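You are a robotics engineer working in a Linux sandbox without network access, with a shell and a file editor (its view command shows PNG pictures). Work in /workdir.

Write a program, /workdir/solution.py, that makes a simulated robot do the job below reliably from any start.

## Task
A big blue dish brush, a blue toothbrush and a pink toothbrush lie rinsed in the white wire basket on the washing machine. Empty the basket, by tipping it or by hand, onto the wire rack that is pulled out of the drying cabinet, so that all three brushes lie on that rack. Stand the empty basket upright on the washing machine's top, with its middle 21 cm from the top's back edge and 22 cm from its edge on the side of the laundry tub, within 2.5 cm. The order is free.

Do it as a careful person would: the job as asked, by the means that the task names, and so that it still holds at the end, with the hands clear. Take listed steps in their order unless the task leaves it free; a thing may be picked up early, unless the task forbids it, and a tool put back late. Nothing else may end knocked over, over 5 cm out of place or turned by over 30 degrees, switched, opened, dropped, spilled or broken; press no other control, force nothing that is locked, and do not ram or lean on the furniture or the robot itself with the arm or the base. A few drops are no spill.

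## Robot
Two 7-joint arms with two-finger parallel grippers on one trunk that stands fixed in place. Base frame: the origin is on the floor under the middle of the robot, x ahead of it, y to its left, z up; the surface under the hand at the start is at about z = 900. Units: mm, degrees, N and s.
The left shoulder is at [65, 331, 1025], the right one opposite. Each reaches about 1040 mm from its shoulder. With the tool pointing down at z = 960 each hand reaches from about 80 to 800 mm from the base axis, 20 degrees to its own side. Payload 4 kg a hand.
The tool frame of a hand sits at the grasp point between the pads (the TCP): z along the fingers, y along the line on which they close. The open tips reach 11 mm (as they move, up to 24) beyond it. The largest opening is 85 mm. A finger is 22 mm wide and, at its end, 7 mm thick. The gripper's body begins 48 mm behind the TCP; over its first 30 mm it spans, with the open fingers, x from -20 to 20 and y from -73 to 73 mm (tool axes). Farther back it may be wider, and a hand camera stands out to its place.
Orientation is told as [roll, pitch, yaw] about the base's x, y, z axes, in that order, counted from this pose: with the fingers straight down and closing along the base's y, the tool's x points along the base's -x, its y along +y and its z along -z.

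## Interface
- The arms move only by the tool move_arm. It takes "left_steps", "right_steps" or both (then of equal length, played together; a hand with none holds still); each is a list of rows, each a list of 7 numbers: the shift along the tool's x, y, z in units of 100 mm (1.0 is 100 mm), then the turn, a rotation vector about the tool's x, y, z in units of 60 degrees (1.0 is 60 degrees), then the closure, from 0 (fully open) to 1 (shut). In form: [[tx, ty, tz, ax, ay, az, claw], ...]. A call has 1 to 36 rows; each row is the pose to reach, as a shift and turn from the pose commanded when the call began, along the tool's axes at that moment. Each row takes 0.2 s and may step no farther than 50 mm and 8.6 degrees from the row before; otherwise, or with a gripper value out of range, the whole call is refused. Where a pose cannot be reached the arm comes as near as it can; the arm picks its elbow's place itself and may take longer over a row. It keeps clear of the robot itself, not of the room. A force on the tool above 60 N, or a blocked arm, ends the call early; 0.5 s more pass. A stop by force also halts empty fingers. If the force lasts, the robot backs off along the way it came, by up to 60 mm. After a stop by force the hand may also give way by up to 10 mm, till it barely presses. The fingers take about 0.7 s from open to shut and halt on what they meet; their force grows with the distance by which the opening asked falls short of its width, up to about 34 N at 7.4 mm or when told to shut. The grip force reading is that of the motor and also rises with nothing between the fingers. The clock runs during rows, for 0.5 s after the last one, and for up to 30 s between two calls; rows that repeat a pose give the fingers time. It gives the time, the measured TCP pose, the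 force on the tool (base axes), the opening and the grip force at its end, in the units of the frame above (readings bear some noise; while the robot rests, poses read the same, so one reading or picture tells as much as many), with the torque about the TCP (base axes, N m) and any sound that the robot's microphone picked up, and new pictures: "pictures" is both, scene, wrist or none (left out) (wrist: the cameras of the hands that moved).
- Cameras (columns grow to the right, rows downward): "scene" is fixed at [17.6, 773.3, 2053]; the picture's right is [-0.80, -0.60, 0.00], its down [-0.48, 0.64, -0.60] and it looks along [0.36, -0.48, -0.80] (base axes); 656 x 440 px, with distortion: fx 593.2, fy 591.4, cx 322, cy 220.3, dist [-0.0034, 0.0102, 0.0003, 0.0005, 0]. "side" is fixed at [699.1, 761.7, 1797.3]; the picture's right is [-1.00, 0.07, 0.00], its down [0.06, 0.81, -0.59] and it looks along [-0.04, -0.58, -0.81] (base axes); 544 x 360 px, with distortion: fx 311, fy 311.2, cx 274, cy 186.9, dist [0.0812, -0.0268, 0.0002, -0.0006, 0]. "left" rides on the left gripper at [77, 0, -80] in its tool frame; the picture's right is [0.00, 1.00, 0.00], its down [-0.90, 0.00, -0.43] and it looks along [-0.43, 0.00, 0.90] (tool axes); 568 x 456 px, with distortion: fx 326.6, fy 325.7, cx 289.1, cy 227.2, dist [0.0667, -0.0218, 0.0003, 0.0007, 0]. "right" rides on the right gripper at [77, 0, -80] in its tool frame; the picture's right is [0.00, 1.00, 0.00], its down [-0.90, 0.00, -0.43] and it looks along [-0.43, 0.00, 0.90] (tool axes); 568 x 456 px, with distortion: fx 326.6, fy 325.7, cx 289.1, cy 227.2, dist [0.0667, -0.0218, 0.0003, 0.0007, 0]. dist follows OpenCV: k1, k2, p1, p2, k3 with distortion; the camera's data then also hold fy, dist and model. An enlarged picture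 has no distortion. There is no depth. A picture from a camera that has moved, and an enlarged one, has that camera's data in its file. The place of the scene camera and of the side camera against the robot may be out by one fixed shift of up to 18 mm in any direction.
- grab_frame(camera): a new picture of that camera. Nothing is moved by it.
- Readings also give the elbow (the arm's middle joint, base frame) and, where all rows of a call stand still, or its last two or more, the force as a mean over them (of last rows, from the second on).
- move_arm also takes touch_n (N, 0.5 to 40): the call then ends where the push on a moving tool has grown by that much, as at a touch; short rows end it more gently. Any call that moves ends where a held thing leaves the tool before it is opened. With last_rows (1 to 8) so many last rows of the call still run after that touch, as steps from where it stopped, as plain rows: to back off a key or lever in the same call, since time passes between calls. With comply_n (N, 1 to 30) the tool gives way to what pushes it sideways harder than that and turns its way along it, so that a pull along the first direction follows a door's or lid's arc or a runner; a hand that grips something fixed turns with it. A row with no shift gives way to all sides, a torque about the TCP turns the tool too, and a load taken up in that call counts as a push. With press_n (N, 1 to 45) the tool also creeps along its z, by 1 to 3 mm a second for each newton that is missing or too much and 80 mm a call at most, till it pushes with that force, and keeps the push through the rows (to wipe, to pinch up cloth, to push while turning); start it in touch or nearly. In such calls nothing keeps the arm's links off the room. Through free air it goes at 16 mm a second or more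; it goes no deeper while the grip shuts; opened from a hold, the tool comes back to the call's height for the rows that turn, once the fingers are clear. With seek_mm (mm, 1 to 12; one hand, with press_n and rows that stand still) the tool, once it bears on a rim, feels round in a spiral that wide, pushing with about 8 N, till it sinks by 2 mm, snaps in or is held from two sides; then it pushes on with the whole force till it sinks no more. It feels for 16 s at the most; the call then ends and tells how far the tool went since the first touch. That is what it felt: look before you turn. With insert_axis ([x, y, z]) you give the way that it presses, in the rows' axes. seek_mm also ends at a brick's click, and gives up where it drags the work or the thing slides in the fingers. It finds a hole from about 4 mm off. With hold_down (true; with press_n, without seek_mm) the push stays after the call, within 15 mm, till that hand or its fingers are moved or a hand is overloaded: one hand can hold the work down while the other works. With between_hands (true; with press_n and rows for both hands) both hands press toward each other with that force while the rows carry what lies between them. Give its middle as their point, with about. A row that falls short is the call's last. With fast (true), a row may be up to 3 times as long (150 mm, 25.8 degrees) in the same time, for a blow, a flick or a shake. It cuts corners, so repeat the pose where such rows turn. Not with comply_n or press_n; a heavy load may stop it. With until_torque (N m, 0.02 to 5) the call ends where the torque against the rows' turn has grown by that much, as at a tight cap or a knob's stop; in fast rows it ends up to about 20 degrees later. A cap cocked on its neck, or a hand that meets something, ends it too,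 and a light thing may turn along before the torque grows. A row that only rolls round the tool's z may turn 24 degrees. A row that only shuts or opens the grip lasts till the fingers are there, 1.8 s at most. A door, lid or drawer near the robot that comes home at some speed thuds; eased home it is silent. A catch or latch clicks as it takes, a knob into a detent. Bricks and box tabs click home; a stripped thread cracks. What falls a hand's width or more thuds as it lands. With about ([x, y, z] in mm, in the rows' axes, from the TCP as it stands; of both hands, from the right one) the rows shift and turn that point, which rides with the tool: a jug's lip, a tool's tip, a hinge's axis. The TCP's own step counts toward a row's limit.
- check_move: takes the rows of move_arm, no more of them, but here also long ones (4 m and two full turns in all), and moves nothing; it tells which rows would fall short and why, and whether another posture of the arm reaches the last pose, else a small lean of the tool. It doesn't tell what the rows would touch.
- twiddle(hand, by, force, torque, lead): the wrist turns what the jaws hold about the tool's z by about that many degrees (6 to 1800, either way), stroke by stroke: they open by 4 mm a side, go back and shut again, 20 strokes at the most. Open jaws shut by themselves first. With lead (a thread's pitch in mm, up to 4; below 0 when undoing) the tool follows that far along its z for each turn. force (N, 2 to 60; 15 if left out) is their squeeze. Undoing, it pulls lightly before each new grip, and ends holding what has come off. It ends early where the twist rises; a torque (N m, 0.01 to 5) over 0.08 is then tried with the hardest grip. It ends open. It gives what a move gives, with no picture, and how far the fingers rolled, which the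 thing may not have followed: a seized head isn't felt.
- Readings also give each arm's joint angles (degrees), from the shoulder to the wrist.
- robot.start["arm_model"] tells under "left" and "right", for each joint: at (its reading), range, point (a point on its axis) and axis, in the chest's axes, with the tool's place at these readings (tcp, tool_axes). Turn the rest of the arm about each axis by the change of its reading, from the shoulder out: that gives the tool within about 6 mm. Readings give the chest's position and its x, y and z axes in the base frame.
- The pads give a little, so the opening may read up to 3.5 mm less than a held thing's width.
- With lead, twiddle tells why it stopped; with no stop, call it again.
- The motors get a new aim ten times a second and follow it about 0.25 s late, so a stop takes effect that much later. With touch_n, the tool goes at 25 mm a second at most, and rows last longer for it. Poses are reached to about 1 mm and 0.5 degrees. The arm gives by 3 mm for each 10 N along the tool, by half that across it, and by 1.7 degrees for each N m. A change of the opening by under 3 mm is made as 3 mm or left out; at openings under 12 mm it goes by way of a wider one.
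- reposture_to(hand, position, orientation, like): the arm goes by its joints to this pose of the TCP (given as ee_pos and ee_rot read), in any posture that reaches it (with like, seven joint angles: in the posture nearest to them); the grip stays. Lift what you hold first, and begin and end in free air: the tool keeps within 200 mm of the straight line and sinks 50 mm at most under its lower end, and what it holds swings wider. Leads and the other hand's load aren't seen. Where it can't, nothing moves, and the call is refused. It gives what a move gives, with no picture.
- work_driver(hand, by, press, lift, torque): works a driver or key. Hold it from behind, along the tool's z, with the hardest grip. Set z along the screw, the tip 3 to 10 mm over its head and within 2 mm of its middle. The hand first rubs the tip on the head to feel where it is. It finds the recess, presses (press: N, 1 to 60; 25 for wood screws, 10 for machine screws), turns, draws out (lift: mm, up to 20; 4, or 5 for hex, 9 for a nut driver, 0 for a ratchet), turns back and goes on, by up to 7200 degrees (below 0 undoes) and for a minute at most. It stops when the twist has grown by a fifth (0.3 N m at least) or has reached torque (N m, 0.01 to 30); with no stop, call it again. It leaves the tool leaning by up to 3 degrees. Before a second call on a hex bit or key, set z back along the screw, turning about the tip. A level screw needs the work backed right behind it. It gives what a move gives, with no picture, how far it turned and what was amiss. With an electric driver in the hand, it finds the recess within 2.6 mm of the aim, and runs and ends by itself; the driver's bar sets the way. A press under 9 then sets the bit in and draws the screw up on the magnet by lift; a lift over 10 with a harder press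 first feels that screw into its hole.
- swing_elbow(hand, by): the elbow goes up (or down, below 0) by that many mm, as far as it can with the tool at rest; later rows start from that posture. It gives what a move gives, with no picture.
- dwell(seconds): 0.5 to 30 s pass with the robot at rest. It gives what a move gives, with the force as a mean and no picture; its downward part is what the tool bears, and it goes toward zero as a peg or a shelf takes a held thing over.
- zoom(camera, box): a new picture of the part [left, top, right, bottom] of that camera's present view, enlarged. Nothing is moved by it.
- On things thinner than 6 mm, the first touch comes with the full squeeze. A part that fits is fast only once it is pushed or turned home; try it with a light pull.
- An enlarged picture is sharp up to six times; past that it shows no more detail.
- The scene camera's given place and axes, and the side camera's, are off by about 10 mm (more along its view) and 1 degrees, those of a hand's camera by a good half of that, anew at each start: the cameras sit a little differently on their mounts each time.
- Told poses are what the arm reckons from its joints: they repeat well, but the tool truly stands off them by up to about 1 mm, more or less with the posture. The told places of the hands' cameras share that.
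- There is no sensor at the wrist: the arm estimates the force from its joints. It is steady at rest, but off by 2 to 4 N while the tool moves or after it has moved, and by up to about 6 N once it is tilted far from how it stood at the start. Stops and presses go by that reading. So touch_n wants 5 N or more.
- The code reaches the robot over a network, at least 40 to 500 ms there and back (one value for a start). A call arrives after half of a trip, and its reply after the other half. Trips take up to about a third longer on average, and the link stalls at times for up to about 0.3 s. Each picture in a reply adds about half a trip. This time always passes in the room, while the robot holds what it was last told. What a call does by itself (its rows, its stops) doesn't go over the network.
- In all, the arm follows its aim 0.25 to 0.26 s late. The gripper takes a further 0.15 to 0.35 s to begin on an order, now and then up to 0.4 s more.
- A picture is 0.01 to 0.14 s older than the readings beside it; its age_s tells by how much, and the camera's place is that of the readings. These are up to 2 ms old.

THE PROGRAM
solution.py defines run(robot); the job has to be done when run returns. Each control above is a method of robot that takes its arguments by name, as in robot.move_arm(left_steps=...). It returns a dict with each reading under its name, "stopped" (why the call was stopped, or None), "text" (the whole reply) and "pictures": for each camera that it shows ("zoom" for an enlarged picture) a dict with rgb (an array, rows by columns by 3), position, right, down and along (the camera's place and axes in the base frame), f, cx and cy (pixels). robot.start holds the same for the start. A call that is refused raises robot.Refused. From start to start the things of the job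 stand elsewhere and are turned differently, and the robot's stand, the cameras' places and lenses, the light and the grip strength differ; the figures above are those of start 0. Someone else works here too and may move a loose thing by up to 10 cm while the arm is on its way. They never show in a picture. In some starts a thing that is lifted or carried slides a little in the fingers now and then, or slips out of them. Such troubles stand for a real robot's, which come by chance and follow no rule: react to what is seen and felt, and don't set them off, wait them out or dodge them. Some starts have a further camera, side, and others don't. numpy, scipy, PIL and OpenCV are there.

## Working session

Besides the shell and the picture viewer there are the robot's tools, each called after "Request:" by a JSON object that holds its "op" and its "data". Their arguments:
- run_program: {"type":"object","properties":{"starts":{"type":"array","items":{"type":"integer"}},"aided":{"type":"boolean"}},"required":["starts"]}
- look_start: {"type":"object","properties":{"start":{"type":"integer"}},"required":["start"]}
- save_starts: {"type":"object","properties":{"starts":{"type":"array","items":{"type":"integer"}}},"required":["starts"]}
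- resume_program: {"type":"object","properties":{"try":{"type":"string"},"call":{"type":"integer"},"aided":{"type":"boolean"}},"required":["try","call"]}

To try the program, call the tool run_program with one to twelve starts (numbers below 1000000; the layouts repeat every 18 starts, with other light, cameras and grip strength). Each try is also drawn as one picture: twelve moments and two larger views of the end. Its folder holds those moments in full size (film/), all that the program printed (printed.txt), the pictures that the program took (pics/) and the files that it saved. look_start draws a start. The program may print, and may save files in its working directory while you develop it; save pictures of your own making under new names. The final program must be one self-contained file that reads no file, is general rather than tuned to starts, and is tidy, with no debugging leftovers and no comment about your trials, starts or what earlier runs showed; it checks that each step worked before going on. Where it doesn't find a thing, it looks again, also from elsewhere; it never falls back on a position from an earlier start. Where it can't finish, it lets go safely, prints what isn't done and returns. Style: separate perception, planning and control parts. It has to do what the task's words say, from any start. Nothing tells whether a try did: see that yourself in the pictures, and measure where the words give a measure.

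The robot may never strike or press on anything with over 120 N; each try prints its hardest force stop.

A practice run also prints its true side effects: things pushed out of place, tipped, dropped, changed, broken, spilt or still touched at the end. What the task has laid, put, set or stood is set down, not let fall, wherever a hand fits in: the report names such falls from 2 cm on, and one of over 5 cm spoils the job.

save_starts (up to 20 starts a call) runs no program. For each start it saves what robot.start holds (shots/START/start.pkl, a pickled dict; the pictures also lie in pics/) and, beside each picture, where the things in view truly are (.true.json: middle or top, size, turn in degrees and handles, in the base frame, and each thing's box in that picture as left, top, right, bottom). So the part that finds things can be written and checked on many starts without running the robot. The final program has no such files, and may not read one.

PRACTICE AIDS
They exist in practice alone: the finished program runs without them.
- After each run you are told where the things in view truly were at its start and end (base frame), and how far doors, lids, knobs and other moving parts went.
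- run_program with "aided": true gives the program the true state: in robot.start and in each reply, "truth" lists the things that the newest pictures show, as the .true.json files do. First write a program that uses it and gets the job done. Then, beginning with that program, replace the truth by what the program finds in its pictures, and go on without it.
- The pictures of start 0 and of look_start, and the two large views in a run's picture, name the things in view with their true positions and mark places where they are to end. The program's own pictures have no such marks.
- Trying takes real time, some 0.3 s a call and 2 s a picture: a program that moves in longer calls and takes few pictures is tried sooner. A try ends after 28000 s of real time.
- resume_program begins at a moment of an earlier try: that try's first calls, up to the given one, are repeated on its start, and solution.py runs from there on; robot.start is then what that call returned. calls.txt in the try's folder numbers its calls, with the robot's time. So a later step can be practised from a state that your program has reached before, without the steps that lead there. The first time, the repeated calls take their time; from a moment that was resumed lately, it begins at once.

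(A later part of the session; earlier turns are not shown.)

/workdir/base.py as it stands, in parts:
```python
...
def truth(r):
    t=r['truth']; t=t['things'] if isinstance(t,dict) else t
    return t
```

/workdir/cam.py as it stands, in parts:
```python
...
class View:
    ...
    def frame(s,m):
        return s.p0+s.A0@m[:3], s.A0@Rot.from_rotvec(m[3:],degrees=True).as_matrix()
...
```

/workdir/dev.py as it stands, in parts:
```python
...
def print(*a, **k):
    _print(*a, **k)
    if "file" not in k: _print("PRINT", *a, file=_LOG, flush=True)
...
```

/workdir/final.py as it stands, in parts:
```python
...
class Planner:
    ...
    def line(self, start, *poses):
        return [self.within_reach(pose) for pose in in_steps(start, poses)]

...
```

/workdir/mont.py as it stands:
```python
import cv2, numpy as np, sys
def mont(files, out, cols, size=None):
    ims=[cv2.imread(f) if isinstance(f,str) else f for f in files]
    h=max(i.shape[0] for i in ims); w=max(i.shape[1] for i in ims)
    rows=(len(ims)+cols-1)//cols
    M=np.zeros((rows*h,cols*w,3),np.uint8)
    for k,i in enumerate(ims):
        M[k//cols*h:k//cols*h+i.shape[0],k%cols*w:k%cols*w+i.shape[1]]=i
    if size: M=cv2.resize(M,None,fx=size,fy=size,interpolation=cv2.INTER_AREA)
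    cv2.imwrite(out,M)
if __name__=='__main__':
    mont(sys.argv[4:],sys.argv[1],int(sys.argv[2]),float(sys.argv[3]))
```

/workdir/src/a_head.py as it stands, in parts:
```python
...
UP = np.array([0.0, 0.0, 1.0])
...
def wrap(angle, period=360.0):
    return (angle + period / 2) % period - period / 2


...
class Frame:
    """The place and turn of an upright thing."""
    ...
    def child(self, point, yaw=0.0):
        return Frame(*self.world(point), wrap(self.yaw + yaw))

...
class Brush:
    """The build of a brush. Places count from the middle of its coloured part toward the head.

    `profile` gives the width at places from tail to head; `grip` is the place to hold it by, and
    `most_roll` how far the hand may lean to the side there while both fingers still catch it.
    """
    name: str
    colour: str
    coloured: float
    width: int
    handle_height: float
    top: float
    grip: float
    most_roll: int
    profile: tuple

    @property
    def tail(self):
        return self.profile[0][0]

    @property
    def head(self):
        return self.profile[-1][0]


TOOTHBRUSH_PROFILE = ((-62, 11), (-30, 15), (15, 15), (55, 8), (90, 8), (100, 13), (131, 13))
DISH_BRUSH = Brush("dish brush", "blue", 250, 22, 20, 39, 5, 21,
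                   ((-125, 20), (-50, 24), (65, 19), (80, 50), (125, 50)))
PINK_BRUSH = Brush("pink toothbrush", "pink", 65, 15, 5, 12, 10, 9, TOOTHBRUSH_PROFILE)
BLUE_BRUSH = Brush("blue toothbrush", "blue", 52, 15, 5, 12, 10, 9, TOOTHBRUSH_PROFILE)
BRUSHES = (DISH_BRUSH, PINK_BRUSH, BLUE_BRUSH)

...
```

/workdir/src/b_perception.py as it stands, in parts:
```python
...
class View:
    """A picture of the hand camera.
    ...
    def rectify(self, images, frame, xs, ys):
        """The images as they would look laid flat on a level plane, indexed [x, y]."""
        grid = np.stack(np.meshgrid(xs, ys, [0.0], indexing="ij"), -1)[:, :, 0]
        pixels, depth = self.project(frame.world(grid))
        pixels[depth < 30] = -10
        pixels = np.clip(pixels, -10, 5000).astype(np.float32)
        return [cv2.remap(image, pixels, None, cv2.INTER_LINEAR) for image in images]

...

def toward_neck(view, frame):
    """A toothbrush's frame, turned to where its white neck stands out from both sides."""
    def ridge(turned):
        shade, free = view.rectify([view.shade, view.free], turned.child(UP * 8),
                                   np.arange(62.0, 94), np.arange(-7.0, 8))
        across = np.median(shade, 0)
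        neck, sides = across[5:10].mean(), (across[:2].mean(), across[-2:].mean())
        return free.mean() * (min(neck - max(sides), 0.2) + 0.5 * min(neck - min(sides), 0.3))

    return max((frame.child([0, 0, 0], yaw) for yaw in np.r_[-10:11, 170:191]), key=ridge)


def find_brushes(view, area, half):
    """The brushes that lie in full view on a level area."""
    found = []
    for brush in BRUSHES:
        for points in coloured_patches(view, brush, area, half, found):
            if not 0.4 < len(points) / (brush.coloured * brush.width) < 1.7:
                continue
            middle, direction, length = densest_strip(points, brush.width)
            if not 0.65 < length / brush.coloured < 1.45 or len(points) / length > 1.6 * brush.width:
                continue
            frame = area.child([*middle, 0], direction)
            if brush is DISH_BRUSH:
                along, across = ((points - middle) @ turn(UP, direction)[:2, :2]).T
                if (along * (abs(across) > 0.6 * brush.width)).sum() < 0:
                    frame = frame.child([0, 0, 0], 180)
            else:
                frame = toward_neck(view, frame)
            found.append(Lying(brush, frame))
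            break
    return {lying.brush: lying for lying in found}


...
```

```bash
cd /workdir && cat src/c_planning.py src/d_control.py
```

```text
# ======================================================================================
# Planning
# ======================================================================================

ARM_REACH = 706.0
WRIST_LENGTH = 310.0
CABINET_OVERHANG = 22.0
OVER_WASHER = 260.0
OVER_RACK = 110.0
CORNER_BERTH = 178.0
RACK_EDGE_MARGIN = 18.0

SURVEY_POSES = [Pose(np.array(at), tool_axes(0, lean)) for at, lean in (
    ((430.0, 300.0, 1200.0), 50), ((390.0, 390.0, 1240.0), 55), ((390.0, 220.0, 1240.0), 45))]
SURVEY_JOINTS = [0, -15, 0, 105, 0, 40, 0]
PARK_POSE = Pose(np.array([230.0, -330.0, 1510.0]), tool_axes(180, 55, 0))
PARK_JOINTS = [0, -25, 0, 50, 0, 100, 170]


@dataclass
class Scene:
    """What has been seen of the room."""
    washer: Frame = None
    rack: Frame = None
    basket: Frame = None
    on_rack: dict = field(default_factory=dict)

    @property
    def corner(self):
        """The washer's front corner at the cabinet."""
        return self.washer.child([*-WASHER_HALF, 0])

    @property
    def goal(self):
        return self.washer.child(BASKET_GOAL)

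    def in_basket(self, point):
        return self.basket.margin(point, BASKET_HALF) > 0

    def on_rack_side(self, point):
        return self.corner.local(point)[1] < 0

    def is_laid(self, brush):
        return (brush in self.on_rack and
                self.rack.margin(self.on_rack[brush].spine(), RACK_HALF).min() > RACK_EDGE_MARGIN)

    def furniture_clearance(self, points):
        """The least distance of points from the cabinet and the shelf."""
        x, y, z = self.corner.local(points).T
        cabinet = np.maximum(-CABINET_OVERHANG - x, y)
        shelf = np.maximum(2 * WASHER_HALF[0] - SHELF_DEPTH - x, SHELF_CLEAR - z)
        return min(cabinet.min(), shelf.min())

    def basket_clearance(self, points, inside):
        """The least distance from the basket's walls of points that belong in or outside it."""
        x, _, z = self.basket.local(points).T
        margin = self.basket.margin(points, BASKET_HALF)
        at_end = abs(x) > BASKET_HALF[0] - 10
        beside = margin if inside else -margin - at_end * (z > BASKET_RIM - 10) * BASKET_HANDLE
        above = z - np.where(at_end, BASKET_TOP, BASKET_RIM)
        return (np.maximum(beside, above) - BASKET_WALL).min()


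def brush_clearance(points, brushes):
    """The least distance of points from the brushes."""
    return min((np.maximum(lying.distance(points), points[:, 2] - lying.frame.z - lying.brush.top).min()
                for lying in brushes), default=np.inf)


@dataclass(frozen=True)
class Grip:
    """A way to take a brush: at `pose` the open finger tips just touch its support."""
    lying: Lying
    pose: Pose
    opening: float
    merit: float


@dataclass(frozen=True)
class Drag:
    """A way to draw a brush along: at `pose` the shut finger tips would just touch its support."""
    lying: Lying
    pose: Pose
    way: np.ndarray
    merit: float


class Planner:
    """Chooses the poses of the left hand and the ways between them."""

    def __init__(self, scene, shoulder):
        self.scene, self.shoulder = scene, shoulder

    def reaches(self, pose):
        return np.linalg.norm(pose.world([0, 0, -WRIST_LENGTH]) - self.shoulder) <= ARM_REACH

    def within_reach(self, pose):
        """The pose, with the fingers leaning outward as far as the arm needs."""
        axis = heading(bearing(pose.at - self.shoulder) - 90)
        leaning = (Pose(pose.at, turn(axis, angle) @ pose.axes) for angle in np.arange(0, 40, 0.5))
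        return next(filter(self.reaches, leaning), pose)

    def raised(self, pose):
        """The pose, lifted straight up if need be, clear of the basket or the rack."""
        scene = self.scene
        level = (scene.washer.z + RACK_NEAR[2] + OVER_RACK if scene.on_rack_side(pose.at)
                 else scene.washer.z + OVER_WASHER)
        return pose.shifted(UP * max(level - pose.at[2], 0))

    def line(self, start, *poses):
        return [self.within_reach(pose) for pose in in_steps(start, poses)]

    def route(self, start, goal):
        """The way up from a pose and round the cabinet's corner to above another."""
        corner = self.scene.corner
        first, last = self.raised(start), self.raised(goal)
        begin, end = (bearing(corner.local(pose.at)) % 360 for pose in (first, last))
        angles = sorted((a for a in (110, 150, 190) if min(begin, end) < a < max(begin, end)),
                        reverse=begin > end)
        arc = [Pose(corner.world(heading(angle) * CORNER_BERTH + UP * OVER_WASHER),
                    first.toward(last, k / (len(angles) + 0.5)).axes)
               for k, angle in enumerate(angles, 1)]
        return self.line(start, first, *arc, last)

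    def rack_survey(self):
        corner = self.scene.corner
        return [corner.pose([-170, -60, 280], -75, 40), corner.pose([-170, -200, 230], 0, 15, -60),
                corner.pose([-170, -200, 230], -130, 10, -60), corner.pose([-230, -130, 300], -50, 35),
                corner.pose([-150, -30, 330], -100, 35)]

    def washer_overviews(self):
        corner = self.scene.corner
        return [corner.pose([130, 380, 330], 0, 45), corner.pose([-100, 300, 350], 0, 48),
                corner.pose([100, 190, 320], 0, 35), corner.pose([-40, 430, 320], -15, 25)]

    def rack_overviews(self):
        middle = self.scene.rack.world([-110, 110, 0])
        return [self.view_over(middle), self.rack_survey()[0], *self.rack_survey()[3:]]

    def view_over(self, point):
        """A pose from which the camera looks down on a point, or as nearly as there is room."""
        corner = self.scene.corner
        x, y, _ = corner.local(point)
        if self.scene.on_rack_side(point):
            return corner.pose([min(x, -130), max(y + 60, -230), 310], -90, 25)
        return corner.pose([min(x - 60, 210), max(y, 115), 300], 0, 25)

    def attitudes(self, lying, rolls):
        """The pitch, roll and tool axes of hands that stand astride a brush."""
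        facings = [f for f in wrap(lying.frame.yaw + np.array([0, 180])) if -125 < f < 100]
        return [(pitch, roll, turn(heading(facing), roll) @ tool_axes(facing, pitch))
                for facing, pitch, roll in product(facings, range(-15, 26, 5), rolls)]

    def has_room(self, pose, hand):
        return self.reaches(pose) and self.scene.furniture_clearance(pose.world(hand)) > 12

    def grip(self, lying, others, failed):
        """The best grip on a brush, away from those that failed; None if the hand has no room."""
        brush, scene = lying.brush, self.scene
        opening = brush.width * 1.2 + 9
        hand, inside = hand_points(opening), scene.in_basket(lying.frame.at)
        grips = []
        for pitch, roll, axes in self.attitudes(lying, range(-brush.most_roll, brush.most_roll + 1, 3)):
            back = axes[:, 2] * (brush.handle_height + (hand @ axes[2]).min()) / -axes[2, 2]
            for shift in range(-30, 31, 10):
                pose = Pose(lying.frame.world([brush.grip + shift, 0, brush.handle_height]) + back, axes)
                points = pose.world(hand)
                wall = scene.basket_clearance(points, inside)
                if wall < 0 or not self.has_room(pose, hand):
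                    continue
                merit = (min(wall, 6) + min(brush_clearance(points, others), 4) - 0.25 * abs(roll)
                         - 0.15 * abs(pitch) - 0.08 * abs(shift)
                         - 4 * sum(pose.gap(old)[0] < 8 for old in failed))
                grips.append(Grip(lying, pose, opening, merit))
        return max(grips, key=lambda grip: grip.merit, default=None)

    def next_grip(self, brushes, wanted, failed):
        """The grip on the first wanted brush that is easy to take, else the best there is."""
        grips = []
        for lying in (brushes[brush] for brush in wanted if brush in brushes):
            grip = self.grip(lying, [other for other in brushes.values() if other is not lying], failed)
            if grip and grip.merit > 3:
                return grip
            grips += [grip] if grip else []
        return max(grips, key=lambda grip: grip.merit, default=None)

    def drag(self, lying, failed):
        """How the shut fingers can draw a brush off the basket's wall; None if they have no room.

        Their lowest edge comes down behind the brush, or on its back where the gap is too narrow.
        """
        brush, scene, hand = lying.brush, self.scene, hand_points(0)
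        to_middle = lying.frame.local(scene.basket.at)[1]
        inward = heading(lying.frame.yaw + 90) * np.sign(to_middle)
        balance, drags = (brush.head + brush.tail) / 2, []
        for pitch, roll, axes in self.attitudes(lying, range(-36, 37, 3)):
            heights = hand @ axes[2]
            edge = axes @ hand[heights < heights.min() + 0.5].mean(0)
            for shift in range(-45, 46, 15):
                pose = Pose(lying.frame.world([balance + shift, 0, 0]) - edge, axes)
                enough = brush.width / 2 + 3 + brush.handle_height * np.tan(np.radians(abs(roll) + 10))
                behind = min(scene.basket_clearance(pose.world(hand), True) - 1, enough)
                pose = pose.shifted(-inward * behind)
                if behind < -brush.width / 2 or not self.has_room(pose, hand):
                    continue
                merit = (behind - enough - 0.1 * (abs(roll) + abs(pitch) + abs(shift))
                         - 3 * sum(pose.gap(old)[0] < 8 for old in failed))
                way = np.clip(abs(to_middle) - 15, 25, 75)
                drags.append(Drag(lying, pose, inward * way, merit))
        return max(drags, key=lambda drag: drag.merit, default=None)

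    def laying_pose(self, grip):
        """The pose that lays a gripped brush across the rack's bars, in the roomiest place."""
        scene, lying, brush = self.scene, grip.lying, grip.lying.brush
        others = [other for other in scene.on_rack.values() if other.brush is not brush]
        hand, held_at = hand_points(grip.opening), lying.frame.local(grip.pose.at)
        spin = scene.rack.yaw - 90 - grip.pose.facing
        yaw = 90 * np.sign(wrap(lying.frame.yaw + spin - scene.rack.yaw))
        nearest = RACK_HALF[1] - 45 - (brush.head - brush.tail) / 2
        choices = []
        for x, y in product(range(-200, 1, 5), nearest - np.array([0, 40, 80])):
            frame = scene.rack.child([x, y, 0], yaw).child([-(brush.head + brush.tail) / 2, 0, 0])
            pose = Pose(frame.world(held_at), grip.pose.axes).spun(wrap(frame.yaw - lying.frame.yaw))
            points = pose.world(hand)
            room = min(brush_clearance(np.vstack([points, Lying(brush, frame).spine()]), others) * 1.2,
                       scene.furniture_clearance(points), (RACK_HALF[0] + x) / 2)
            choices.append((min(room, 36) - 40 * (not self.reaches(pose)), -x, y, pose))
        return self.within_reach(max(choices, key=lambda choice: choice[:3])[3])

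    def basket_grip(self, basket):
        """The pose that holds a basket by the rim of its long wall on the tub's side."""
        square = basket.child([0, 0, 0], wrap(basket.yaw - self.scene.washer.yaw, 180)
                              - (basket.yaw - self.scene.washer.yaw))
        square = replace(square, z=self.scene.washer.z)
        return square.pose([-8, BASKET_HALF[1], BASKET_RIM - 11], 0, 38)


# ======================================================================================
# Control
# ======================================================================================

ROWS_PER_CALL = 21
TOUCH_FORCE = 6.0
TOUCH_WINDOW = 8.0


class Trouble(Exception):
    """A step didn't work; the text tells what was seen or felt."""


class Arm:
    """Moves the left hand and checks that it did as told."""

    def __init__(self, robot):
        self.robot, self.reading = robot, robot.start
        self.closure, self.holds = 0.0, False

    @property
    def shoulder(self):
        start = self.robot.start
        point = start["arm_model"]["left"]["point"][1]
        return np.array(start["chest position"]) + np.array(point) @ np.array(start["chest axes"])

    @property
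    def pose(self):
        turned = Rotation.from_euler("xyz", self.reading["left_ee_rot"], degrees=True)
        return Pose(np.array(self.reading["left_ee_pos"], float), turned.as_matrix() @ FINGERS_DOWN)

    @property
    def opening(self):
        return self.reading["left_width"]

    def picture(self):
        return self.robot.grab_frame(camera="left")["pictures"]["left"]

    def reposture(self, hand, pose, joints):
        turned = Rotation.from_matrix(pose.axes @ FINGERS_DOWN).as_euler("xyz", degrees=True)
        self.reading = self.robot.reposture_to(hand=hand, position=pose.at.tolist(),
                                               orientation=turned.tolist(), like=joints)
        if np.linalg.norm(self.reading[f"{hand}_ee_pos"] - pose.at) > 20:
            raise Trouble(f"the {hand} arm didn't take up its posture: {self.reading['stopped']}")

    def _row(self, pose):
        now = self.pose
        turned = Rotation.from_matrix(now.axes.T @ pose.axes).as_rotvec(degrees=True)
        return np.r_[(pose.at - now.at) @ now.axes / 100, turned / 60, self.closure].tolist()

    def _play(self, poses, **options):
        """Go through the poses; True if the hand stopped early."""
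        while poses:
            poses = in_steps(self.pose, poses, 45, 7.8)
            part, poses = poses[:ROWS_PER_CALL], poses[ROWS_PER_CALL:]
            self.reading = self.robot.move_arm(left_steps=[self._row(pose) for pose in part], **options)
            if self.holds and (self.opening < 1.5 or "left the tool" in (self.reading["stopped"] or "")):
                self.holds = False
                raise Trouble("what the hand held has left the fingers")
            if self.reading["stopped"]:
                return True
            distance, angle = self.pose.gap(part[-1])
            if distance > 12 or angle > 5:
                raise Trouble(f"the hand fell short by {distance:.0f} mm and {angle:.0f} degrees")
        return False

    def move(self, poses, opening=None):
        """Go through free air."""
        if opening is not None:
            self.closure = 1 - opening / FULL_OPENING
        if self._play(poses):
            raise Trouble(f"the hand was stopped: {self.reading['stopped']}")

    def feel(self, poses):
        """Go slowly through poses that sink; True if the hand met something.

        A stop counts as a touch only if it repeats, since the force reading wavers.
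        """
        stop = None
        while poses and self._play(poses, touch_n=TOUCH_FORCE):
            height = self.pose.at[2]
            if stop is not None and stop - height < 3:
                return True
            stop = height
            poses = in_steps(self.pose, [pose for pose in poses if pose.at[2] < height], 1.5)
        return False

    def touch_down(self, pose, window=TOUCH_WINDOW):
        """Lower the hand till it touches at about this pose; gives the height it ends above it."""
        near, beyond = pose.shifted(UP * window), pose.shifted(-UP * TOUCH_WINDOW)
        if self.pose.at[2] < near.at[2] or not self.feel(in_steps(self.pose, [near])):
            self._play(in_steps(self.pose, [beyond], 1.2), touch_n=TOUCH_FORCE)
        return self.pose.at[2] - pose.at[2]

    def set_fingers(self, opening):
        self.closure, self.holds = 1 - opening / FULL_OPENING, False
        self.reading = self.robot.move_arm(left_steps=[[0.0] * 6 + [self.closure]])

    def grasp(self, least, most, name):
        """Shut the fingers on a thing whose width lies between two bounds, or open them again."""
        opening = self.opening
        self.set_fingers(0)
        width = self.opening
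        if not least < width < most:
            self.set_fingers(opening)
            raise Trouble(f"the fingers shut to {width:.0f} mm at the {name}")
        self.holds = True
```

```bash
cd /workdir && cat src/e_job.py; cat dev.py; cat x1.py; cat brief.py; cat vw.py
```

```text
# ======================================================================================
# The job
# ======================================================================================

BRUSH_TRIES = 14
BASKET_TRIES = 6
ROUNDS = 3
GOAL_TOLERANCE = 10.0
HOVER = 55.0
DRAG_PRESS = 1.5
BASKET_OPENING = 42.0
BASKET_LIFT = 14.0
SEARCH_BORDER = 130.0


class Job:
    """The steps of the job, each with its check."""

    def __init__(self, robot):
        self.arm, self.scene = Arm(robot), Scene()
        self.plan = Planner(self.scene, self.arm.shoulder)
        self.troubles = (Trouble, robot.Refused)
        self.offset = NO_OFFSET
        self.taken_from = None
        self.failed = []
        self.basket_stood = False

    # Looking

    def look(self, pose=None):
        """A view from where the hand is, or from a pose with the fingers wide open."""
        if pose is not None:
            self.arm.move(self.plan.route(self.arm.pose, pose), FULL_OPENING)
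        return View(self.arm.picture(), self.arm.opening, self.offset)

    def survey(self):
        """Make room, find the furniture, and measure on the rack how the camera sits."""
        self.arm.reposture("right", PARK_POSE, PARK_JOINTS)
        scene, around = self.scene, Frame(800, 300, WASHER_HEIGHT, 0)
        for pose in SURVEY_POSES:
            self.arm.reposture("left", pose, SURVEY_JOINTS)
            first = self.look()
            washer = find_outline([first], WASHER, around, 200, np.arange(-12, 13), 0.1, 0.6, True)
            if washer:
                break
        else:
            raise Trouble("the washing machine was not found")
        scene.washer, views = washer.frame, []
        for pose in self.plan.rack_survey():
            views.append(self.look(pose))
            rack = len(views) >= 3 and find_outline(views, RACK, scene.washer.child(RACK_NEAR),
                                                    120, np.arange(-6, 7), 3, 0.7, True)
            if rack:
                break
        else:
            raise Trouble("the rack was not found")
        scene.rack, self.offset, first.offset = rack.frame, rack.offset, rack.offset
        scene.washer = refine([first], WASHER, scene.washer, 0.1).frame

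    def measure_washer(self):
        """Fit the washer's edges anew, from near enough to set the basket by them."""
        views = []
        for pose in self.plan.washer_overviews():
            views.append(self.look(pose))
            fit = len(views) >= 2 and find_outline(views, WASHER, self.scene.washer, 30,
                                                   np.arange(-2, 3), 0.1, 0.65)
            if fit:
                self.scene.washer = fit.frame
                return
        raise Trouble("the edges of the washing machine were not found")

    def track_basket(self, view, around, span, turns):
        fit = find_outline([view], BASKET, replace(around, z=self.scene.washer.z), span,
                           np.arange(-turns, turns + 1, 2), 3, 0.6)
        if fit:
            self.scene.basket = replace(fit.frame, z=self.scene.washer.z)
        return fit is not None

    def find_basket(self):
        """Find the basket where it stands now; gives a view down into it."""
        scene = self.scene
        for pose in ([None] if scene.basket else []) + self.plan.washer_overviews():
            if pose is None or self.track_basket(self.look(pose), scene.washer, 260, 90):
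                for _ in range(2):
                    before = scene.basket
                    view = self.look(self.plan.view_over(before.at))
                    if not self.track_basket(view, before, 130, 24):
                        break
                    if np.linalg.norm(scene.basket.at - before.at) < 35:
                        return view
        raise Trouble("the basket was not found")

    def brushes_on_washer(self, view):
        scene = self.scene
        floor = scene.washer.child(UP * BASKET_FLOOR)
        found = find_brushes(view, floor, WASHER_HALF + SEARCH_BORDER)
        return {brush: lying if scene.in_basket(lying.frame.at)
                else Lying(brush, replace(lying.frame, z=scene.washer.z))
                for brush, lying in found.items()
                if scene.in_basket(lying.frame.at) or scene.washer.margin(lying.frame.at, WASHER_HALF) > 0}

    def check_rack(self, expected):
        """See which brushes lie on the rack, looking on till the expected ones are found."""
        scene, found = self.scene, {}
        for pose in self.plan.rack_overviews():
            seen = find_brushes(self.look(pose), scene.rack, RACK_HALF + SEARCH_BORDER)
            found = {brush: lying for brush, lying in seen.items()
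                     if scene.rack.margin(lying.frame.at, RACK_HALF) > -60} | found
            if all(brush in found for brush in expected):
                break
        scene.on_rack = found

    def find_loose_brushes(self, wanted):
        """The brushes in the first view from above that shows a wanted one."""
        found = self.brushes_on_washer(self.find_basket())
        if found.keys() & wanted:
            return found
        self.check_rack(BRUSHES)
        for brush in self.scene.on_rack.keys() & wanted:
            return self.scene.on_rack
        for pose in self.plan.washer_overviews():
            found = self.brushes_on_washer(self.look(pose))
            for brush in found.keys() & wanted:
                near = self.brushes_on_washer(self.look(self.plan.view_over(found[brush].frame.at)))
                return found | near
        return {}

    # The brushes

    def come_down(self, plan, opening):
        """Bring the hand down to just over a brush, looking on the way; gives the plan corrected."""
        arm, lying, name = self.arm, plan.lying, plan.lying.brush.name
        arm.move(self.plan.route(arm.pose, plan.pose), opening)
        for height in (arm.pose.at[2] - plan.pose.at[2] - 60, HOVER):
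            if arm.feel(self.plan.line(arm.pose, plan.pose.shifted(UP * max(height, HOVER)))):
                self.failed.append(plan.pose)
                raise Trouble(f"the hand met something on its way down to the {name}")
            error = sideways_error(self.look(), lying)
            if error is None:
                raise Trouble(f"the {name} is no longer where it was seen")
        frame = lying.frame.child([0, error, 0])
        pose = plan.pose.shifted(frame.at - lying.frame.at)
        self.failed.append(pose)
        arm.move([pose.shifted(UP * (HOVER - 10))])
        return replace(plan, lying=Lying(lying.brush, frame), pose=pose)

    def draw_off_wall(self, drag):
        """Draw a brush toward the basket's middle, from behind it or bearing lightly on its back."""
        arm = self.arm
        drag = self.come_down(drag, 0)
        on_its_back = arm.touch_down(drag.pose, drag.lying.brush.top + 4) > 3
        start = arm.pose.shifted(UP * (-DRAG_PRESS if on_its_back else 2))
        arm.move(in_steps(arm.pose, [start, start.shifted(drag.way)], 5))

    def take(self, grip):
        """Shut the fingers on a brush; gives the grip as it was made."""
        grip = self.come_down(grip, grip.opening)
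        arm, pose, name = self.arm, grip.pose, grip.lying.brush.name
        above = arm.touch_down(pose)
        if above > 4:
            raise Trouble(f"the fingers touched {above:.0f} mm too high at the {name}")
        arm.grasp(0.35 * grip.lying.brush.width, 1.5 * grip.lying.brush.width, name)
        self.failed.clear()
        self.taken_from = pose
        return grip

    def put_down(self, pose):
        """Carry what is held to a pose, lower it till it bears, and let go."""
        arm = self.arm
        arm.move(self.plan.route(arm.pose, pose))
        above = arm.touch_down(pose) if not arm.feel(self.plan.line(arm.pose, pose.shifted(UP * 25))) else 25
        if above > 15:
            raise Trouble("the brush met something well above its place")
        arm.set_fingers(arm.opening + 14)
        self.taken_from = None

    def move_brushes(self):
        scene = self.scene
        for _ in range(BRUSH_TRIES):
            wanted = [brush for brush in BRUSHES if not scene.is_laid(brush)]
            if not wanted:
                return
            try:
                brushes = self.find_loose_brushes(wanted)
                if any(map(scene.is_laid, wanted)):
                    continue
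                grip = self.plan.next_grip(brushes, wanted, self.failed)
                if grip is None:
                    drags = [self.plan.drag(brushes[brush], self.failed) for brush in wanted
                             if brush in brushes and scene.in_basket(brushes[brush].frame.at)]
                    if any(drags):
                        self.draw_off_wall(next(filter(None, drags)))
                        continue
                    print("No further brush was found in the hand's reach.")
                    return
                brush = grip.lying.brush
                scene.on_rack.pop(brush, None)
                grip = self.take(grip)
                self.put_down(self.plan.laying_pose(grip))
                self.check_rack([brush, *scene.on_rack])
            except self.troubles as trouble:
                print(f"Trying again: {trouble}.")
                self.recover()

    # The basket

    def carry_basket(self):
        arm, scene = self.arm, self.scene
        seen = scene.basket
        pose = self.plan.basket_grip(seen)
        arm.move(self.plan.route(arm.pose, pose), BASKET_OPENING)
        arm.move(self.plan.line(arm.pose, pose.shifted(UP * 60)))
        if not self.track_basket(self.look(), seen, 130, 24):
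            raise Trouble("the basket didn't show from above its rim")
        if np.linalg.norm(scene.basket.at - seen.at) > 8 or abs(scene.basket.yaw - seen.yaw) > 4:
            raise Trouble("the basket is no longer where it was seen")
        if arm.feel(self.plan.line(arm.pose, pose)):
            raise Trouble("the hand met something on its way down to the rim")
        arm.grasp(1.5, 14, "basket's rim")
        goal, lift = self.plan.basket_grip(scene.goal), UP * BASKET_LIFT
        arm.move(in_steps(arm.pose, [pose.shifted(lift)], 7)
                 + in_steps(pose.shifted(lift), [goal.shifted(lift)], 15, 4))
        arm.touch_down(goal)
        arm.set_fingers(BASKET_OPENING)

    def stand_basket(self):
        scene, measured = self.scene, False
        for tries_left in range(BASKET_TRIES, -1, -1):
            try:
                if not measured:
                    self.measure_washer()
                    measured = True
                self.find_basket()
                off = np.linalg.norm(scene.basket.at - scene.goal.at)
                self.basket_stood = off < GOAL_TOLERANCE
                if self.basket_stood or not tries_left:
                    return
                self.carry_basket()
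                scene.basket = scene.goal
            except self.troubles as trouble:
                print(f"Trying again: {trouble}.")
                self.recover()

    # Getting clear

    def let_go(self):
        """Set down what the hand still holds, and open it."""
        arm = self.arm
        if arm.holds and self.taken_from:
            self.put_down(self.taken_from)
        elif arm.holds:
            arm.touch_down(arm.pose.shifted(-UP * BASKET_LIFT))
            arm.set_fingers(BASKET_OPENING)
        self.taken_from = None

    def recover(self):
        """Bring the hand up empty after a trouble."""
        try:
            self.let_go()
            self.arm.move(self.plan.line(self.arm.pose, self.plan.raised(self.arm.pose)))
        except self.troubles as trouble:
            print(f"Getting clear: {trouble}.")

    def undone(self):
        left = [f"the {brush.name} is not on the rack" for brush in BRUSHES
                if not self.scene.is_laid(brush)]
        return left + ([] if self.basket_stood else ["the basket is not at its place"])

    def do(self):
        self.survey()
        for _ in range(ROUNDS):
            self.move_brushes()
            self.stand_basket()
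            laid = list(self.scene.on_rack)
            self.check_rack(laid)
            if all(map(self.scene.is_laid, laid)):
                break


def run(robot):
    job = Job(robot)
    try:
        job.do()
    except job.troubles as trouble:
        print(f"Giving up: {trouble}.")
        if job.scene.washer:
            job.recover()
    undone = job.undone()
    print("Not done: " + "; ".join(undone) + "." if undone else "Done.")


# ---- development logging (not part of the final program) ----
import pickle as _pk, time as _tm, traceback as _tb
_LOG = open("dev.txt", "w"); _VIEWS = []
def _say(*a): print(*a, file=_LOG, flush=True)
def _r(v, n=1): return np.round(np.asarray(v, float), n).tolist()
class _Spy:
    def __init__(s, r): s._r = r; s.start = r.start; s.Refused = r.Refused; s.n = 0; s.last = r.start
    def __getattr__(s, name):
        def call(**kw):
            s.n += 1
            try: out = getattr(s._r, name)(**kw)
            except s.Refused as e:
                _say(s.n, name, "REFUSED", e); raise
            if name == "grab_frame":
                _VIEWS.append(dict(n=s.n, pic=out["pictures"]["left"], width=s.last["left_width"], truth=out.get("truth")))
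                _say(s.n, "picture", len(_VIEWS) - 1)
            else:
                s.last = out
                _say(s.n, name[:4], len(kw.get("left_steps", [])), "T" if "touch_n" in kw else "", "t", out["clock"], out["left_ee_pos"], out["left_ee_rot"], "w", out["left_width"], "F", out["left_ft_force"], "q", _r(out["left_joint angles"], 0), (out["stopped"] or "")[:60])
            return out
        return call
def _wrap(owner, name, show):
    get = (lambda: owner[name]) if isinstance(owner, dict) else (lambda: getattr(owner, name))
    f = get()
    def g(*a, **k):
        t = _tm.process_time(); out = f(*a, **k); _say("   ", name, show(out, *a), f"({_tm.process_time() - t:.1f}s)"); return out
    owner.__setitem__(name, g) if isinstance(owner, dict) else setattr(owner, name, g)
_fr = lambda f: f"{_r(f.at)} {f.yaw:.1f}"
_wrap(globals(), "find_outline", lambda o, v, ol, *a: ("B" if ol is BASKET else "R" if ol is RACK else "W") + (" None" if o is None else f" {_fr(o.frame)} s{o.support:.2f} v{o.visible:.2f} {_r(o.offset)}"))
_wrap(globals(), "find_brushes", lambda o, *a: " | ".join(f"{b.name[:4]} {_fr(l.frame)}" for b, l in o.items()))
_wrap(globals(), "sideways_error", lambda o, *a: o)
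_wrap(Planner, "grip", lambda o, *a: o and f"{o.lying.brush.name} {_r(o.pose.at)} z{_r(o.pose.axes[:, 2], 2)} face {o.pose.facing:.0f} merit {o.merit:.1f}")
_wrap(Planner, "drag", lambda o, *a: o and f"{o.lying.brush.name} {_r(o.pose.at)} z{_r(o.pose.axes[:, 2], 2)} way {_r(o.way)} merit {o.merit:.1f}")
_wrap(Planner, "laying_pose", lambda o, *a: f"{_r(o.at)} z{_r(o.axes[:, 2], 2)}")
_print = print
def print(*a, **k):
    _print(*a, **k)
    if "file" not in k: _print("PRINT", *a, file=_LOG, flush=True)
_run = run
def run(robot):
    try: _run(_Spy(robot))
    finally: _pk.dump(_VIEWS, open("views.pkl", "wb"))

Arm.shoulder = np.array([65.4, 330.9, 1024.9])
def run(robot):
    job = Job(robot); sc = job.scene; arm = job.arm
    sc.washer, sc.rack, sc.basket = Frame(826, 299, 850, .3), Frame(470.4, -287, 902, .4), Frame(727, 360, 850, .4)
    job.offset = np.array([-6.1, -1.9, 5.9, 0.4, 0.3, 0.2])
    A = Pose(np.array([700., 350, 1110]), tool_axes(0, 12)); B = Pose(np.array([400., -200, 1010]), tool_axes(-90, 3))
    for cycle in range(6):
        try:
            br = job.brushes_on_washer(job.find_basket())
            b = next((k for k in (PINK_BRUSH, BLUE_BRUSH) if k in br and job.plan.grip(br[k], [], [])), None)
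            if b is None: _say("none left", list(br)); break
            g = job.take(job.plan.grip(br[b], [l for k, l in br.items() if k is not b], []))
            t0 = arm.reading["clock"]; _say("grip", b.name, _r(g.lying.frame.local(g.pose.at)), arm.opening)
            for k in range(8):
                arm.move(job.plan.route(arm.pose, B if k % 2 == 0 else A)); _say("   ", round(arm.reading["clock"] - t0, 1), arm.opening)
            job.put_down(g.pose)
        except Trouble as e:
            _say("TROUBLE", e, round(arm.reading["clock"] - t0, 1), _r(arm.pose.at), arm.reading["text"][:200].replace("\n", " ")); job.recover()
import sys,re
for run in sys.argv[1:]:
    print('==',run); pic=''; B=None
    for l in open(f'runs/{run}/dev.txt'):
        l=l.rstrip()
        if 'picture' in l: pic='p'+l.split()[-1]
        l=re.sub(r' \(\d+\.\ds\)$','',l); l=re.sub(r' q \[[^]]*\]','',l)
        if 'find_outline B [' in l:
            v=[float(x) for x in re.findall(r'-?\d+\.\d+',l)[:5]]
            if B is None or abs(v[0]-B[0])+abs(v[1]-B[1])>5 or v[4]<.75: print('  ',pic,'basket',v)
            B=v
        elif 'find_outline' in l:
            if 'None' in l: print('  ',pic,l.strip())
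        elif 'find_brushes' in l: print('  ',pic,re.sub(r'(\d)\.\d',r'\1',l.strip()[13:]))
        elif re.match(r'\s+(grip|drag)',l) and 'None' not in l: print('    ',l.strip().replace(' toothbrush',''))
        elif 'PRINT' in l or 'REFUSED' in l or ('stopped' in l and ('force on the tool changed' not in l)): print(l[:170])
import pickle,sys,cv2
from mont import mont
# usage: vw.py cols scale RUN:i,j RUN:k ...
ims=[]
for a in sys.argv[3:]:
    run,idx=a.split(':'); V=pickle.load(open(f'runs/{run}/views.pkl','rb'))
    for i in map(int,idx.split(',')):
        im=cv2.cvtColor(V[i]['pic']['rgb'],cv2.COLOR_RGB2BGR); cv2.putText(im,f'{run[4:]} {i}',(8,24),0,.7,(0,0,255),2); ims.append(im)
mont(ims,'v/a.png',int(sys.argv[1]),float(sys.argv[2]))
```

```bash
cd /workdir && cat t4.py; echo ------; cat t5.py; ls runs; python3 brief.py 010_start19 010_start20
```

```text
import pickle,time,re
exec(open('src/a_head.py').read()+open('src/b_perception.py').read())
data=[]
def tb(view,frame):
    F=[];Y=[]
    for yaw in np.r_[-10:11,170:191]:
        t=frame.child([0,0,0],yaw)
        sh,free=view.rectify([view.shade,view.free],t.child(UP*6),np.arange(-95.,130),np.arange(-11.,12))
        Z=lambda a,b: sh[a+95:b+95]
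        ok=free[200:,8:15].min(); okn=free[157:189].mean()
        prof=np.median(Z(62,94),0); c=prof[9:14].mean(); sides=(prof[4:6].mean(),prof[17:19].mean())
        head=Z(104,126)[:,9:14]
        sp=np.median(Z(42,56),0); shoulder=min(sp[8],sp[14])-max(sp[1:3].mean(),sp[20:22].mean())
        F.append([okn*min(c-max(sides),.2),okn*min(c-min(sides),.3),ok*np.clip(c-head.mean(),0,.3),ok*np.clip(c-np.median(head.max(1)),0,.2),
          ok*min(head.std(0).mean(),.15),okn*np.clip(c-min(prof[8],prof[14]),0,.3),np.clip(shoulder,-.1,.2),okn*(c-5.4), okn*np.clip(prof[[8,14]].mean()-np.mean(sides),0,.3)])
        Y.append(wrap(t.yaw-TRUE[0]))
    data.append((TRUE[1],np.array(F),np.array(Y))); return frame
toward_neck=tb
for s in (1,3,7,9,10,11):
    L=pickle.load(open(f'runs/006_start{s}/log.pkl','rb')); P={l['tag']:l for l in L}
    for k in ('B0','S1'): TRUE=(0,f'{s}{k}'); find_brushes(View(P[k]['pic'],85),Frame(750,300,856,0),np.array([330,330]))
for run,last in (('007_start18',20),('010_start18',21),('010_start19',99),('010_start20',18),('010_start21',18),('010_start22',21),('010_start23',99)):
    V=pickle.load(open(f'runs/{run}/views.pkl','rb'))
    for i,v in enumerate(V[:last+1]):
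        if v['width']<80 or i<4: continue
        view=View(v['pic'],85); rack=view.told_at[1]<30
        TRUE=(-90 if rack else 0,f'{run}:{i}')
        find_brushes(view,Frame(420,-285,901,0) if rack else Frame(750,300,856,0),np.array([330,330]))
V=pickle.load(open('runs/010_start21/views.pkl','rb'))
for i in (21,23,26,28,31,36):
    n=len(data); TRUE=(0,f'21:{i}'); find_brushes(View(V[i]['pic'],85),Frame(420,-285,901,0),np.array([330,330]))
    pk=90 if i in(21,23,31) else -90
    for j,t in ((n,pk),(n+1,-90)): data[j]=(data[j][0],data[j][1],wrap(data[j][2]-t))
pickle.dump(data,open('v/feat.pkl','wb')); print(len(data))
------
import pickle,numpy as np
from scipy.optimize import differential_evolution
np.set_printoptions(precision=2,suppress=True,linewidth=200)
D=pickle.load(open('v/feat.pkl','rb'))
FF=np.array([d[1] for d in D]); YY=np.array([d[2] for d in D]); T=abs(YY)<90
def ev(w):
    s=FF@w; st=np.where(T,s,-9); return st.max(1)-np.where(T,-9,s).max(1), abs(YY[np.arange(len(D)),st.argmax(1)])
n=FF.shape[2]
for i in range(n):
    m,a=ev(np.eye(n)[i]); print(i,(m<=0).sum(),np.sort(m)[:4],np.median(m).round(2),a.mean().round(1))
import itertools
R=[]
for k in (2,3):
 for idx in itertools.combinations(range(1,n),k):
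  for ws in itertools.product((-1,-.5,.25,.5,1,2),repeat=k):
    w=np.zeros(n); w[0]=1; w[list(idx)]=ws
    m,a=ev(w); R.append((np.sort(m)[:5].mean()/np.median(m) if np.median(m)>0 else -9,m.min(),a.mean(),a.max(),w,k))
R.sort(key=lambda r:-r[0])
for k in (2,3):
  for r in [r for r in R if r[5]==k][:6]: print(np.array(r[:4]),r[4])
002_start0
003_start0
004_start0
005_start0
006_start1
006_start10
006_start11
006_start3
006_start7
006_start9
007_start18
008_start18
009_start18
010_start18
010_start19
010_start20
010_start21
010_start22
010_start23
011_start18
012_start18
013_start18
== 010_start19
   p4 basket [656.1, 252.1, 852.3, 0.1, 0.87]
   p5 dish [656, 285, 856] 0 | pink [595, 221, 856] 0 | blue [665, 246, 856] -0
     grip dish brush [661.9, 285.3, 881.0] z[-0.0, 0.1, -0.99] face 1 merit 8.5
PRINT Trying again: the dish brush is no longer where it was seen.
   p8 dish [679, 307, 856] 2 | pink [595, 221, 856] -0 | blue [664, 246, 856] 1
     grip dish brush [684.8, 303.9, 885.9] z[-0.02, 0.36, -0.93] face 2 merit 4.8
   p11 dish [242, -225, 901] -92
   p12 pink [594, 220, 856] 0 | blue [665, 246, 856] 0
     grip pink [584.5, 221.8, 880.4] z[0.0, -0.05, -1.0] face 0 merit 7.1
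   p15 dish [242, -224, 901] -92 | pink [328, -243, 901] 84
   p16 blue [666, 246, 856] 1
     grip blue [676.1, 247.0, 879.4] z[0.0, 0.0, -1.0] face 1 merit 10.0
   p19 dish [244, -224, 901] -92 | pink [329, -244, 901] 84 | blue [382, -240, 901] -92
   p24 basket [834.7, 373.7, 852.3, 0.3, 0.96]
   p25 dish [244, -225, 901] -92 | pink [329, -243, 901] 84 | blue [382, -240, 901] -91
PRINT Done.
== 010_start20
   p4 basket [670.6, 202.8, 854.3, 0.1, 0.9]
   p5 dish [671, 235, 856] 0 | pink [608, 171, 856] -0 | blue [678, 196, 856] -0
     grip dish brush [676.5, 235.2, 881.0] z[-0.0, 0.1, -0.99] face 1 merit 8.5
   p8 dish [240, -218, 902] -92
   p9 pink [608, 170, 856] -0 | blue [679, 196, 856] 0
     grip pink [598.8, 172.0, 880.4] z[-0.0, -0.05, -1.0] face -0 merit 7.3
   p12 dish [240, -219, 902] -92 | pink [325, -155, 902] 82
   p13 blue [679, 196, 856] 0
     grip blue [689.4, 196.5, 879.4] z[0.0, 0.0, -1.0] face 0 merit 10.0
   p16 dish [240, -218, 902] -92 | pink [324, -154, 902] 82 | blue [376, -236, 902] 96
   p17 
   p18 dish [240, -219, 902] -92 | pink [324, -154, 902] 82 | blue [376, -237, 902] -82
     grip pink [326.1, -144.8, 925.4] z[0.0, 0.0, -1.0] face 83 merit 10.0
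   p21 dish [240, -218, 902] -92 | pink [315, -236, 902] 88 | blue [377, -237, 902] -83
   p26 basket [836.3, 378.0, 852.2, 0.4, 0.96]
   p27 dish [239, -218, 902] -92 | pink [315, -236, 902] 88 | blue [377, -236, 902] 97
PRINT Done.
```

```bash
cd /workdir && python3 - <<'EOF'
import re
def sub(path, old, new):
    s=open(path).read(); assert s.count(old)==1,(path,old,s.count(old)); open(path,'w').write(s.replace(old,new))
A,B,C,D,E=[f'src/{n}.py' for n in ('a_head','b_perception','c_planning','d_control','e_job')]
sub(A,'''    `profile` gives the width at places from tail to head; `grip` is the place to hold it by, and
    `most_roll` how far the hand may lean to the side there while both fingers still catch it.
''','''    `profile` gives the width at places from tail to head; `holds` are places to hold it by, the
    best first; `most_roll` is how far the hand may lean sideways while both fingers catch it.
''')
sub(A,'''    grip: float
    most_roll''','''    holds: tuple
    most_roll''')
sub(A,'''DISH_BRUSH = Brush("dish brush", "blue", 250, 22, 20, 39, 5, 21,
                   ((-125, 20), (-50, 24), (65, 19), (80, 50), (125, 50)))
PINK_BRUSH = Brush("pink toothbrush", "pink", 65, 15, 5, 12, 10, 9, TOOTHBRUSH_PROFILE)
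BLUE_BRUSH = Brush("blue toothbrush", "blue", 52, 15, 5, 12, 10, 9, TOOTHBRUSH_PROFILE)
''','''TOOTHBRUSH = dict(width=15, handle_height=5, top=12, holds=(10, 20, 0, -10, -20), most_roll=6,
                  profile=((-62, 11), (-30, 15), (15, 15), (55, 8), (90, 8), (100, 13), (131, 13)))
PINK_BRUSH = Brush("pink toothbrush", "pink", coloured=65, **TOOTHBRUSH)
BLUE_BRUSH = Brush("blue toothbrush", "blue", coloured=52, **TOOTHBRUSH)
DISH_BRUSH = Brush("dish brush", "blue", coloured=250, width=22, handle_height=20, top=39,
                   holds=(5, 15, -5, 25, -15, 35, -25), most_roll=21,
                   profile=((-125, 20), (-50, 24), (65, 19), (80, 50), (125, 50)))
''')
sub(A,'''TOOTHBRUSH_PROFILE = ((-62, 11), (-30, 15), (15, 15), (55, 8), (90, 8), (100, 13), (131, 13))
''','')
s=open(B).read()
i=s.index('def toward_neck'); j=s.index('def find_brushes')
s=s[:i]+'''def toward_neck(view, frame):
    """A toothbrush's frame, turned to its neck: white, wider than a wire, darker to both sides."""
    def likeness(turned):
        shade, free = view.rectify([view.shade, view.free], turned.child(UP * 6),
                                   np.arange(62.0, 94), np.arange(-7.0, 8))
        across = np.median(shade, 0) - np.log(view.white.mean() + 20)
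        middle, flank = across[5:10].mean(), min(across[4], across[10])
        beside = max(across[:2].mean(), across[-2:].mean())
        return free.mean() * (2 * middle + min(middle - beside, 0.2)
                              - 0.5 * np.clip(middle - flank, 0, 0.3))

    return max((frame.child([0, 0, 0], yaw) for yaw in np.r_[-10:11, 170:191]), key=likeness)


'''+s[j:]
open(B,'w').write(s)
EOF
cat > t6.py <<'EOF'
import pickle,time,re
exec(open('src/a_head.py').read()+open('src/b_perception.py').read())
res=[]
def ev(tag,view,area,truth):
    f=find_brushes(view,area,np.array([330,330]))
    for b,l in f.items():
        if b is DISH_BRUSH: continue
        t=truth[b] if isinstance(truth,dict) else truth
        res.append((abs(wrap(l.frame.yaw-t)),tag,b.name,np.log(view.white.mean()+20)))
for s in (1,3,7,9,10,11):
    L=pickle.load(open(f'runs/006_start{s}/log.pkl','rb')); P={l['tag']:l for l in L}
    for k in ('B0','S1'): ev(f'{s}{k}',View(P[k]['pic'],85),Frame(750,300,856,0),0)
for run,last in (('007_start18',20),('010_start18',21),('010_start19',99),('010_start20',18),('010_start21',18),('010_start22',21),('010_start23',99)):
    V=pickle.load(open(f'runs/{run}/views.pkl','rb'))
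    for i,v in enumerate(V[:last+1]):
        if v['width']<80 or i<4: continue
        view=View(v['pic'],85); rack=view.told_at[1]<30
        ev(f'{run}:{i}',view,Frame(420,-285,901,0) if rack else Frame(750,300,856,0),-90 if rack else 0)
V=pickle.load(open('runs/010_start21/views.pkl','rb'))
for i in (21,23,26,28,31,36):
    ev(f'21:{i}',View(V[i]['pic'],85),Frame(420,-285,901,0),{PINK_BRUSH:90 if i in(21,23,31) else -90,BLUE_BRUSH:-90})
res.sort(reverse=True); print(len(res)); [print(r) for r in res[:8]]; print(min(r[3] for r in res),max(r[3] for r in res))
EOF
python3 t6.py
```

```text
125
(np.float64(15.234608248902077), '007_start18:16', 'pink toothbrush', np.float32(5.56953))
(np.float64(14.58059846472463), '007_start18:12', 'pink toothbrush', np.float32(5.5825953))
(np.float64(12.60137094064467), '007_start18:19', 'pink toothbrush', np.float32(5.4212666))
(np.float64(11.327922792890718), '007_start18:15', 'blue toothbrush', np.float32(5.389932))
(np.float64(10.007614511290456), '010_start20:18', 'blue toothbrush', np.float32(5.333416))
(np.float64(8.24585747829724), '010_start20:16', 'blue toothbrush', np.float32(5.3821945))
(np.float64(3.606864922160952), '010_start18:16', 'blue toothbrush', np.float32(5.5694075))
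(np.float64(2.912251032737913), '21:36', 'blue toothbrush', np.float32(5.4213533))
5.240663 5.6064496
```

```bash
cd /workdir && ls shots | head -30; ls shots/0 shots/0/pics; python3 - <<'EOF'
import json,glob,os
for s in sorted(map(int,os.listdir('shots'))):
    T={}
    for f in glob.glob(f'shots/{s}/pics/*.true.json'):
        d=json.load(open(f))
        for t in (d if isinstance(d,list) else d.get('things',d)):
            T[t['name']]=t
    if s==0: print(json.dumps(T)[:1500])
    print(s,{k[:12]:[round(x) for x in (v.get('middle') or v.get('top'))[:2]] for k,v in T.items() if any(w in k for w in('basket','rack','wash'))})
EOF
```

```text
0
1
10
11
12
13
14
15
16
17
2
3
4
5
6
7
8
9
shots/0:
pics
start.pkl

shots/0/pics:
000_left.json
000_left.png
000_left.true.json
000_right.json
000_right.png
000_right.true.json
000_scene.json
000_scene.png
000_scene.true.json
000_side.json
000_side.png
000_side.true.json
{"dish brush": {"name": "dish brush", "centre": [727.0, 396.0, 876.0], "size": [250.0, 50.0, 39.0], "yaw": 0.0, "tilt": 0, "foot_top_z": [856.0, 895.0], "handles": [[662.0, 395.0, 869.0]], "box": [335, 319, 371, 451]}, "top of the middle drying rack": {"name": "top of the middle drying rack", "top": [470.0, -285.0, 900.0], "size": [440.0, 460.0], "yaw": -90.0}, "toothbrush": {"name": "toothbrush", "centre": [767.0, 356.0, 864.0], "size": [190.0, 15.0, 17.0], "yaw": 0.0, "tilt": 0, "foot_top_z": [856.0, 873.0], "handles": [[729.0, 356.0, 860.0]], "box": [323, 356, 336, 445]}, "freezer basket": {"name": "freezer basket", "centre": [727.0, 361.0, 935.0], "size": [206.0, 392.0, 170.0], "yaw": -90.0, "tilt": 0, "foot_top_z": [850.0, 1020.0], "box": [253, 283, 456, 460]}, "washing machine top": {"name": "washing machine top", "top": [825.0, 300.0, 850.0], "size": [580.0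, 530.0], "yaw": -90.0}, "middle drying rack": {"name": "middle drying rack", "centre": [470.0, -285.0, 896.0], "handles": [[220.0, -305.0, 897.0]], "moves": "slides", "axis": [-1.0, 0.0, 0.0], "now": 360.0, "shut_open": [0.0, 360.0], "box": [-3, 276, 15, 321]}, "washing machine start button": {"name": "washing machine start button", "centre": [544.0, 45.0, 760.0], "handles": [[542.0, 45.0, 760.0]], "moves": "slides", "axis": [1.0, 0.0, 0.0], "now": -0.0, "shut_open": [0.0, 2.0], "box": [129, 249, 141, 255]}, "washing machine program dial": {"name": "washing machine program dial", "centre": [536.0, 305.0, 776.0], "haTraceback (most recent call last):
  File "<stdin>", line 9, in <module>
TypeError: 'NoneType' object is not subscriptable
```

```bash
cd /workdir && python3 - <<'EOF'
import pickle,cv2
exec(open('src/a_head.py').read()+open('src/b_perception.py').read())
ims=[]
for run,i in (('010_start20',16),('010_start20',18),('007_start18',15),('007_start18',16)):
    V=pickle.load(open(f'runs/{run}/views.pkl','rb')); v=V[i]; view=View(v['pic'],85); rack=view.told_at[1]<30
    f=find_brushes(view,Frame(420,-285,901,0) if rack else Frame(750,300,856,0),np.array([330,330]))
    l=f[BLUE_BRUSH if rack else PINK_BRUSH]
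    im,=view.rectify([view.rgb],replace(l.frame,yaw=l.frame.yaw).child(UP*6),np.arange(-90,150,.4),np.arange(-50,50,.4))
    im=np.ascontiguousarray(im.transpose(1,0,2)[:,:,::-1]).astype(np.uint8); cv2.line(im,(0,125),(600,125),(0,0,255),1); cv2.putText(im,f'{run} {i} {l.frame.yaw:.0f}',(5,20),0,.6,(0,0,255),1); ims.append(im)
cv2.imwrite('v/a.png',np.vstack([np.hstack(ims[:2]),np.hstack(ims[2:])]))
EOF
```

```text
(no output)
```

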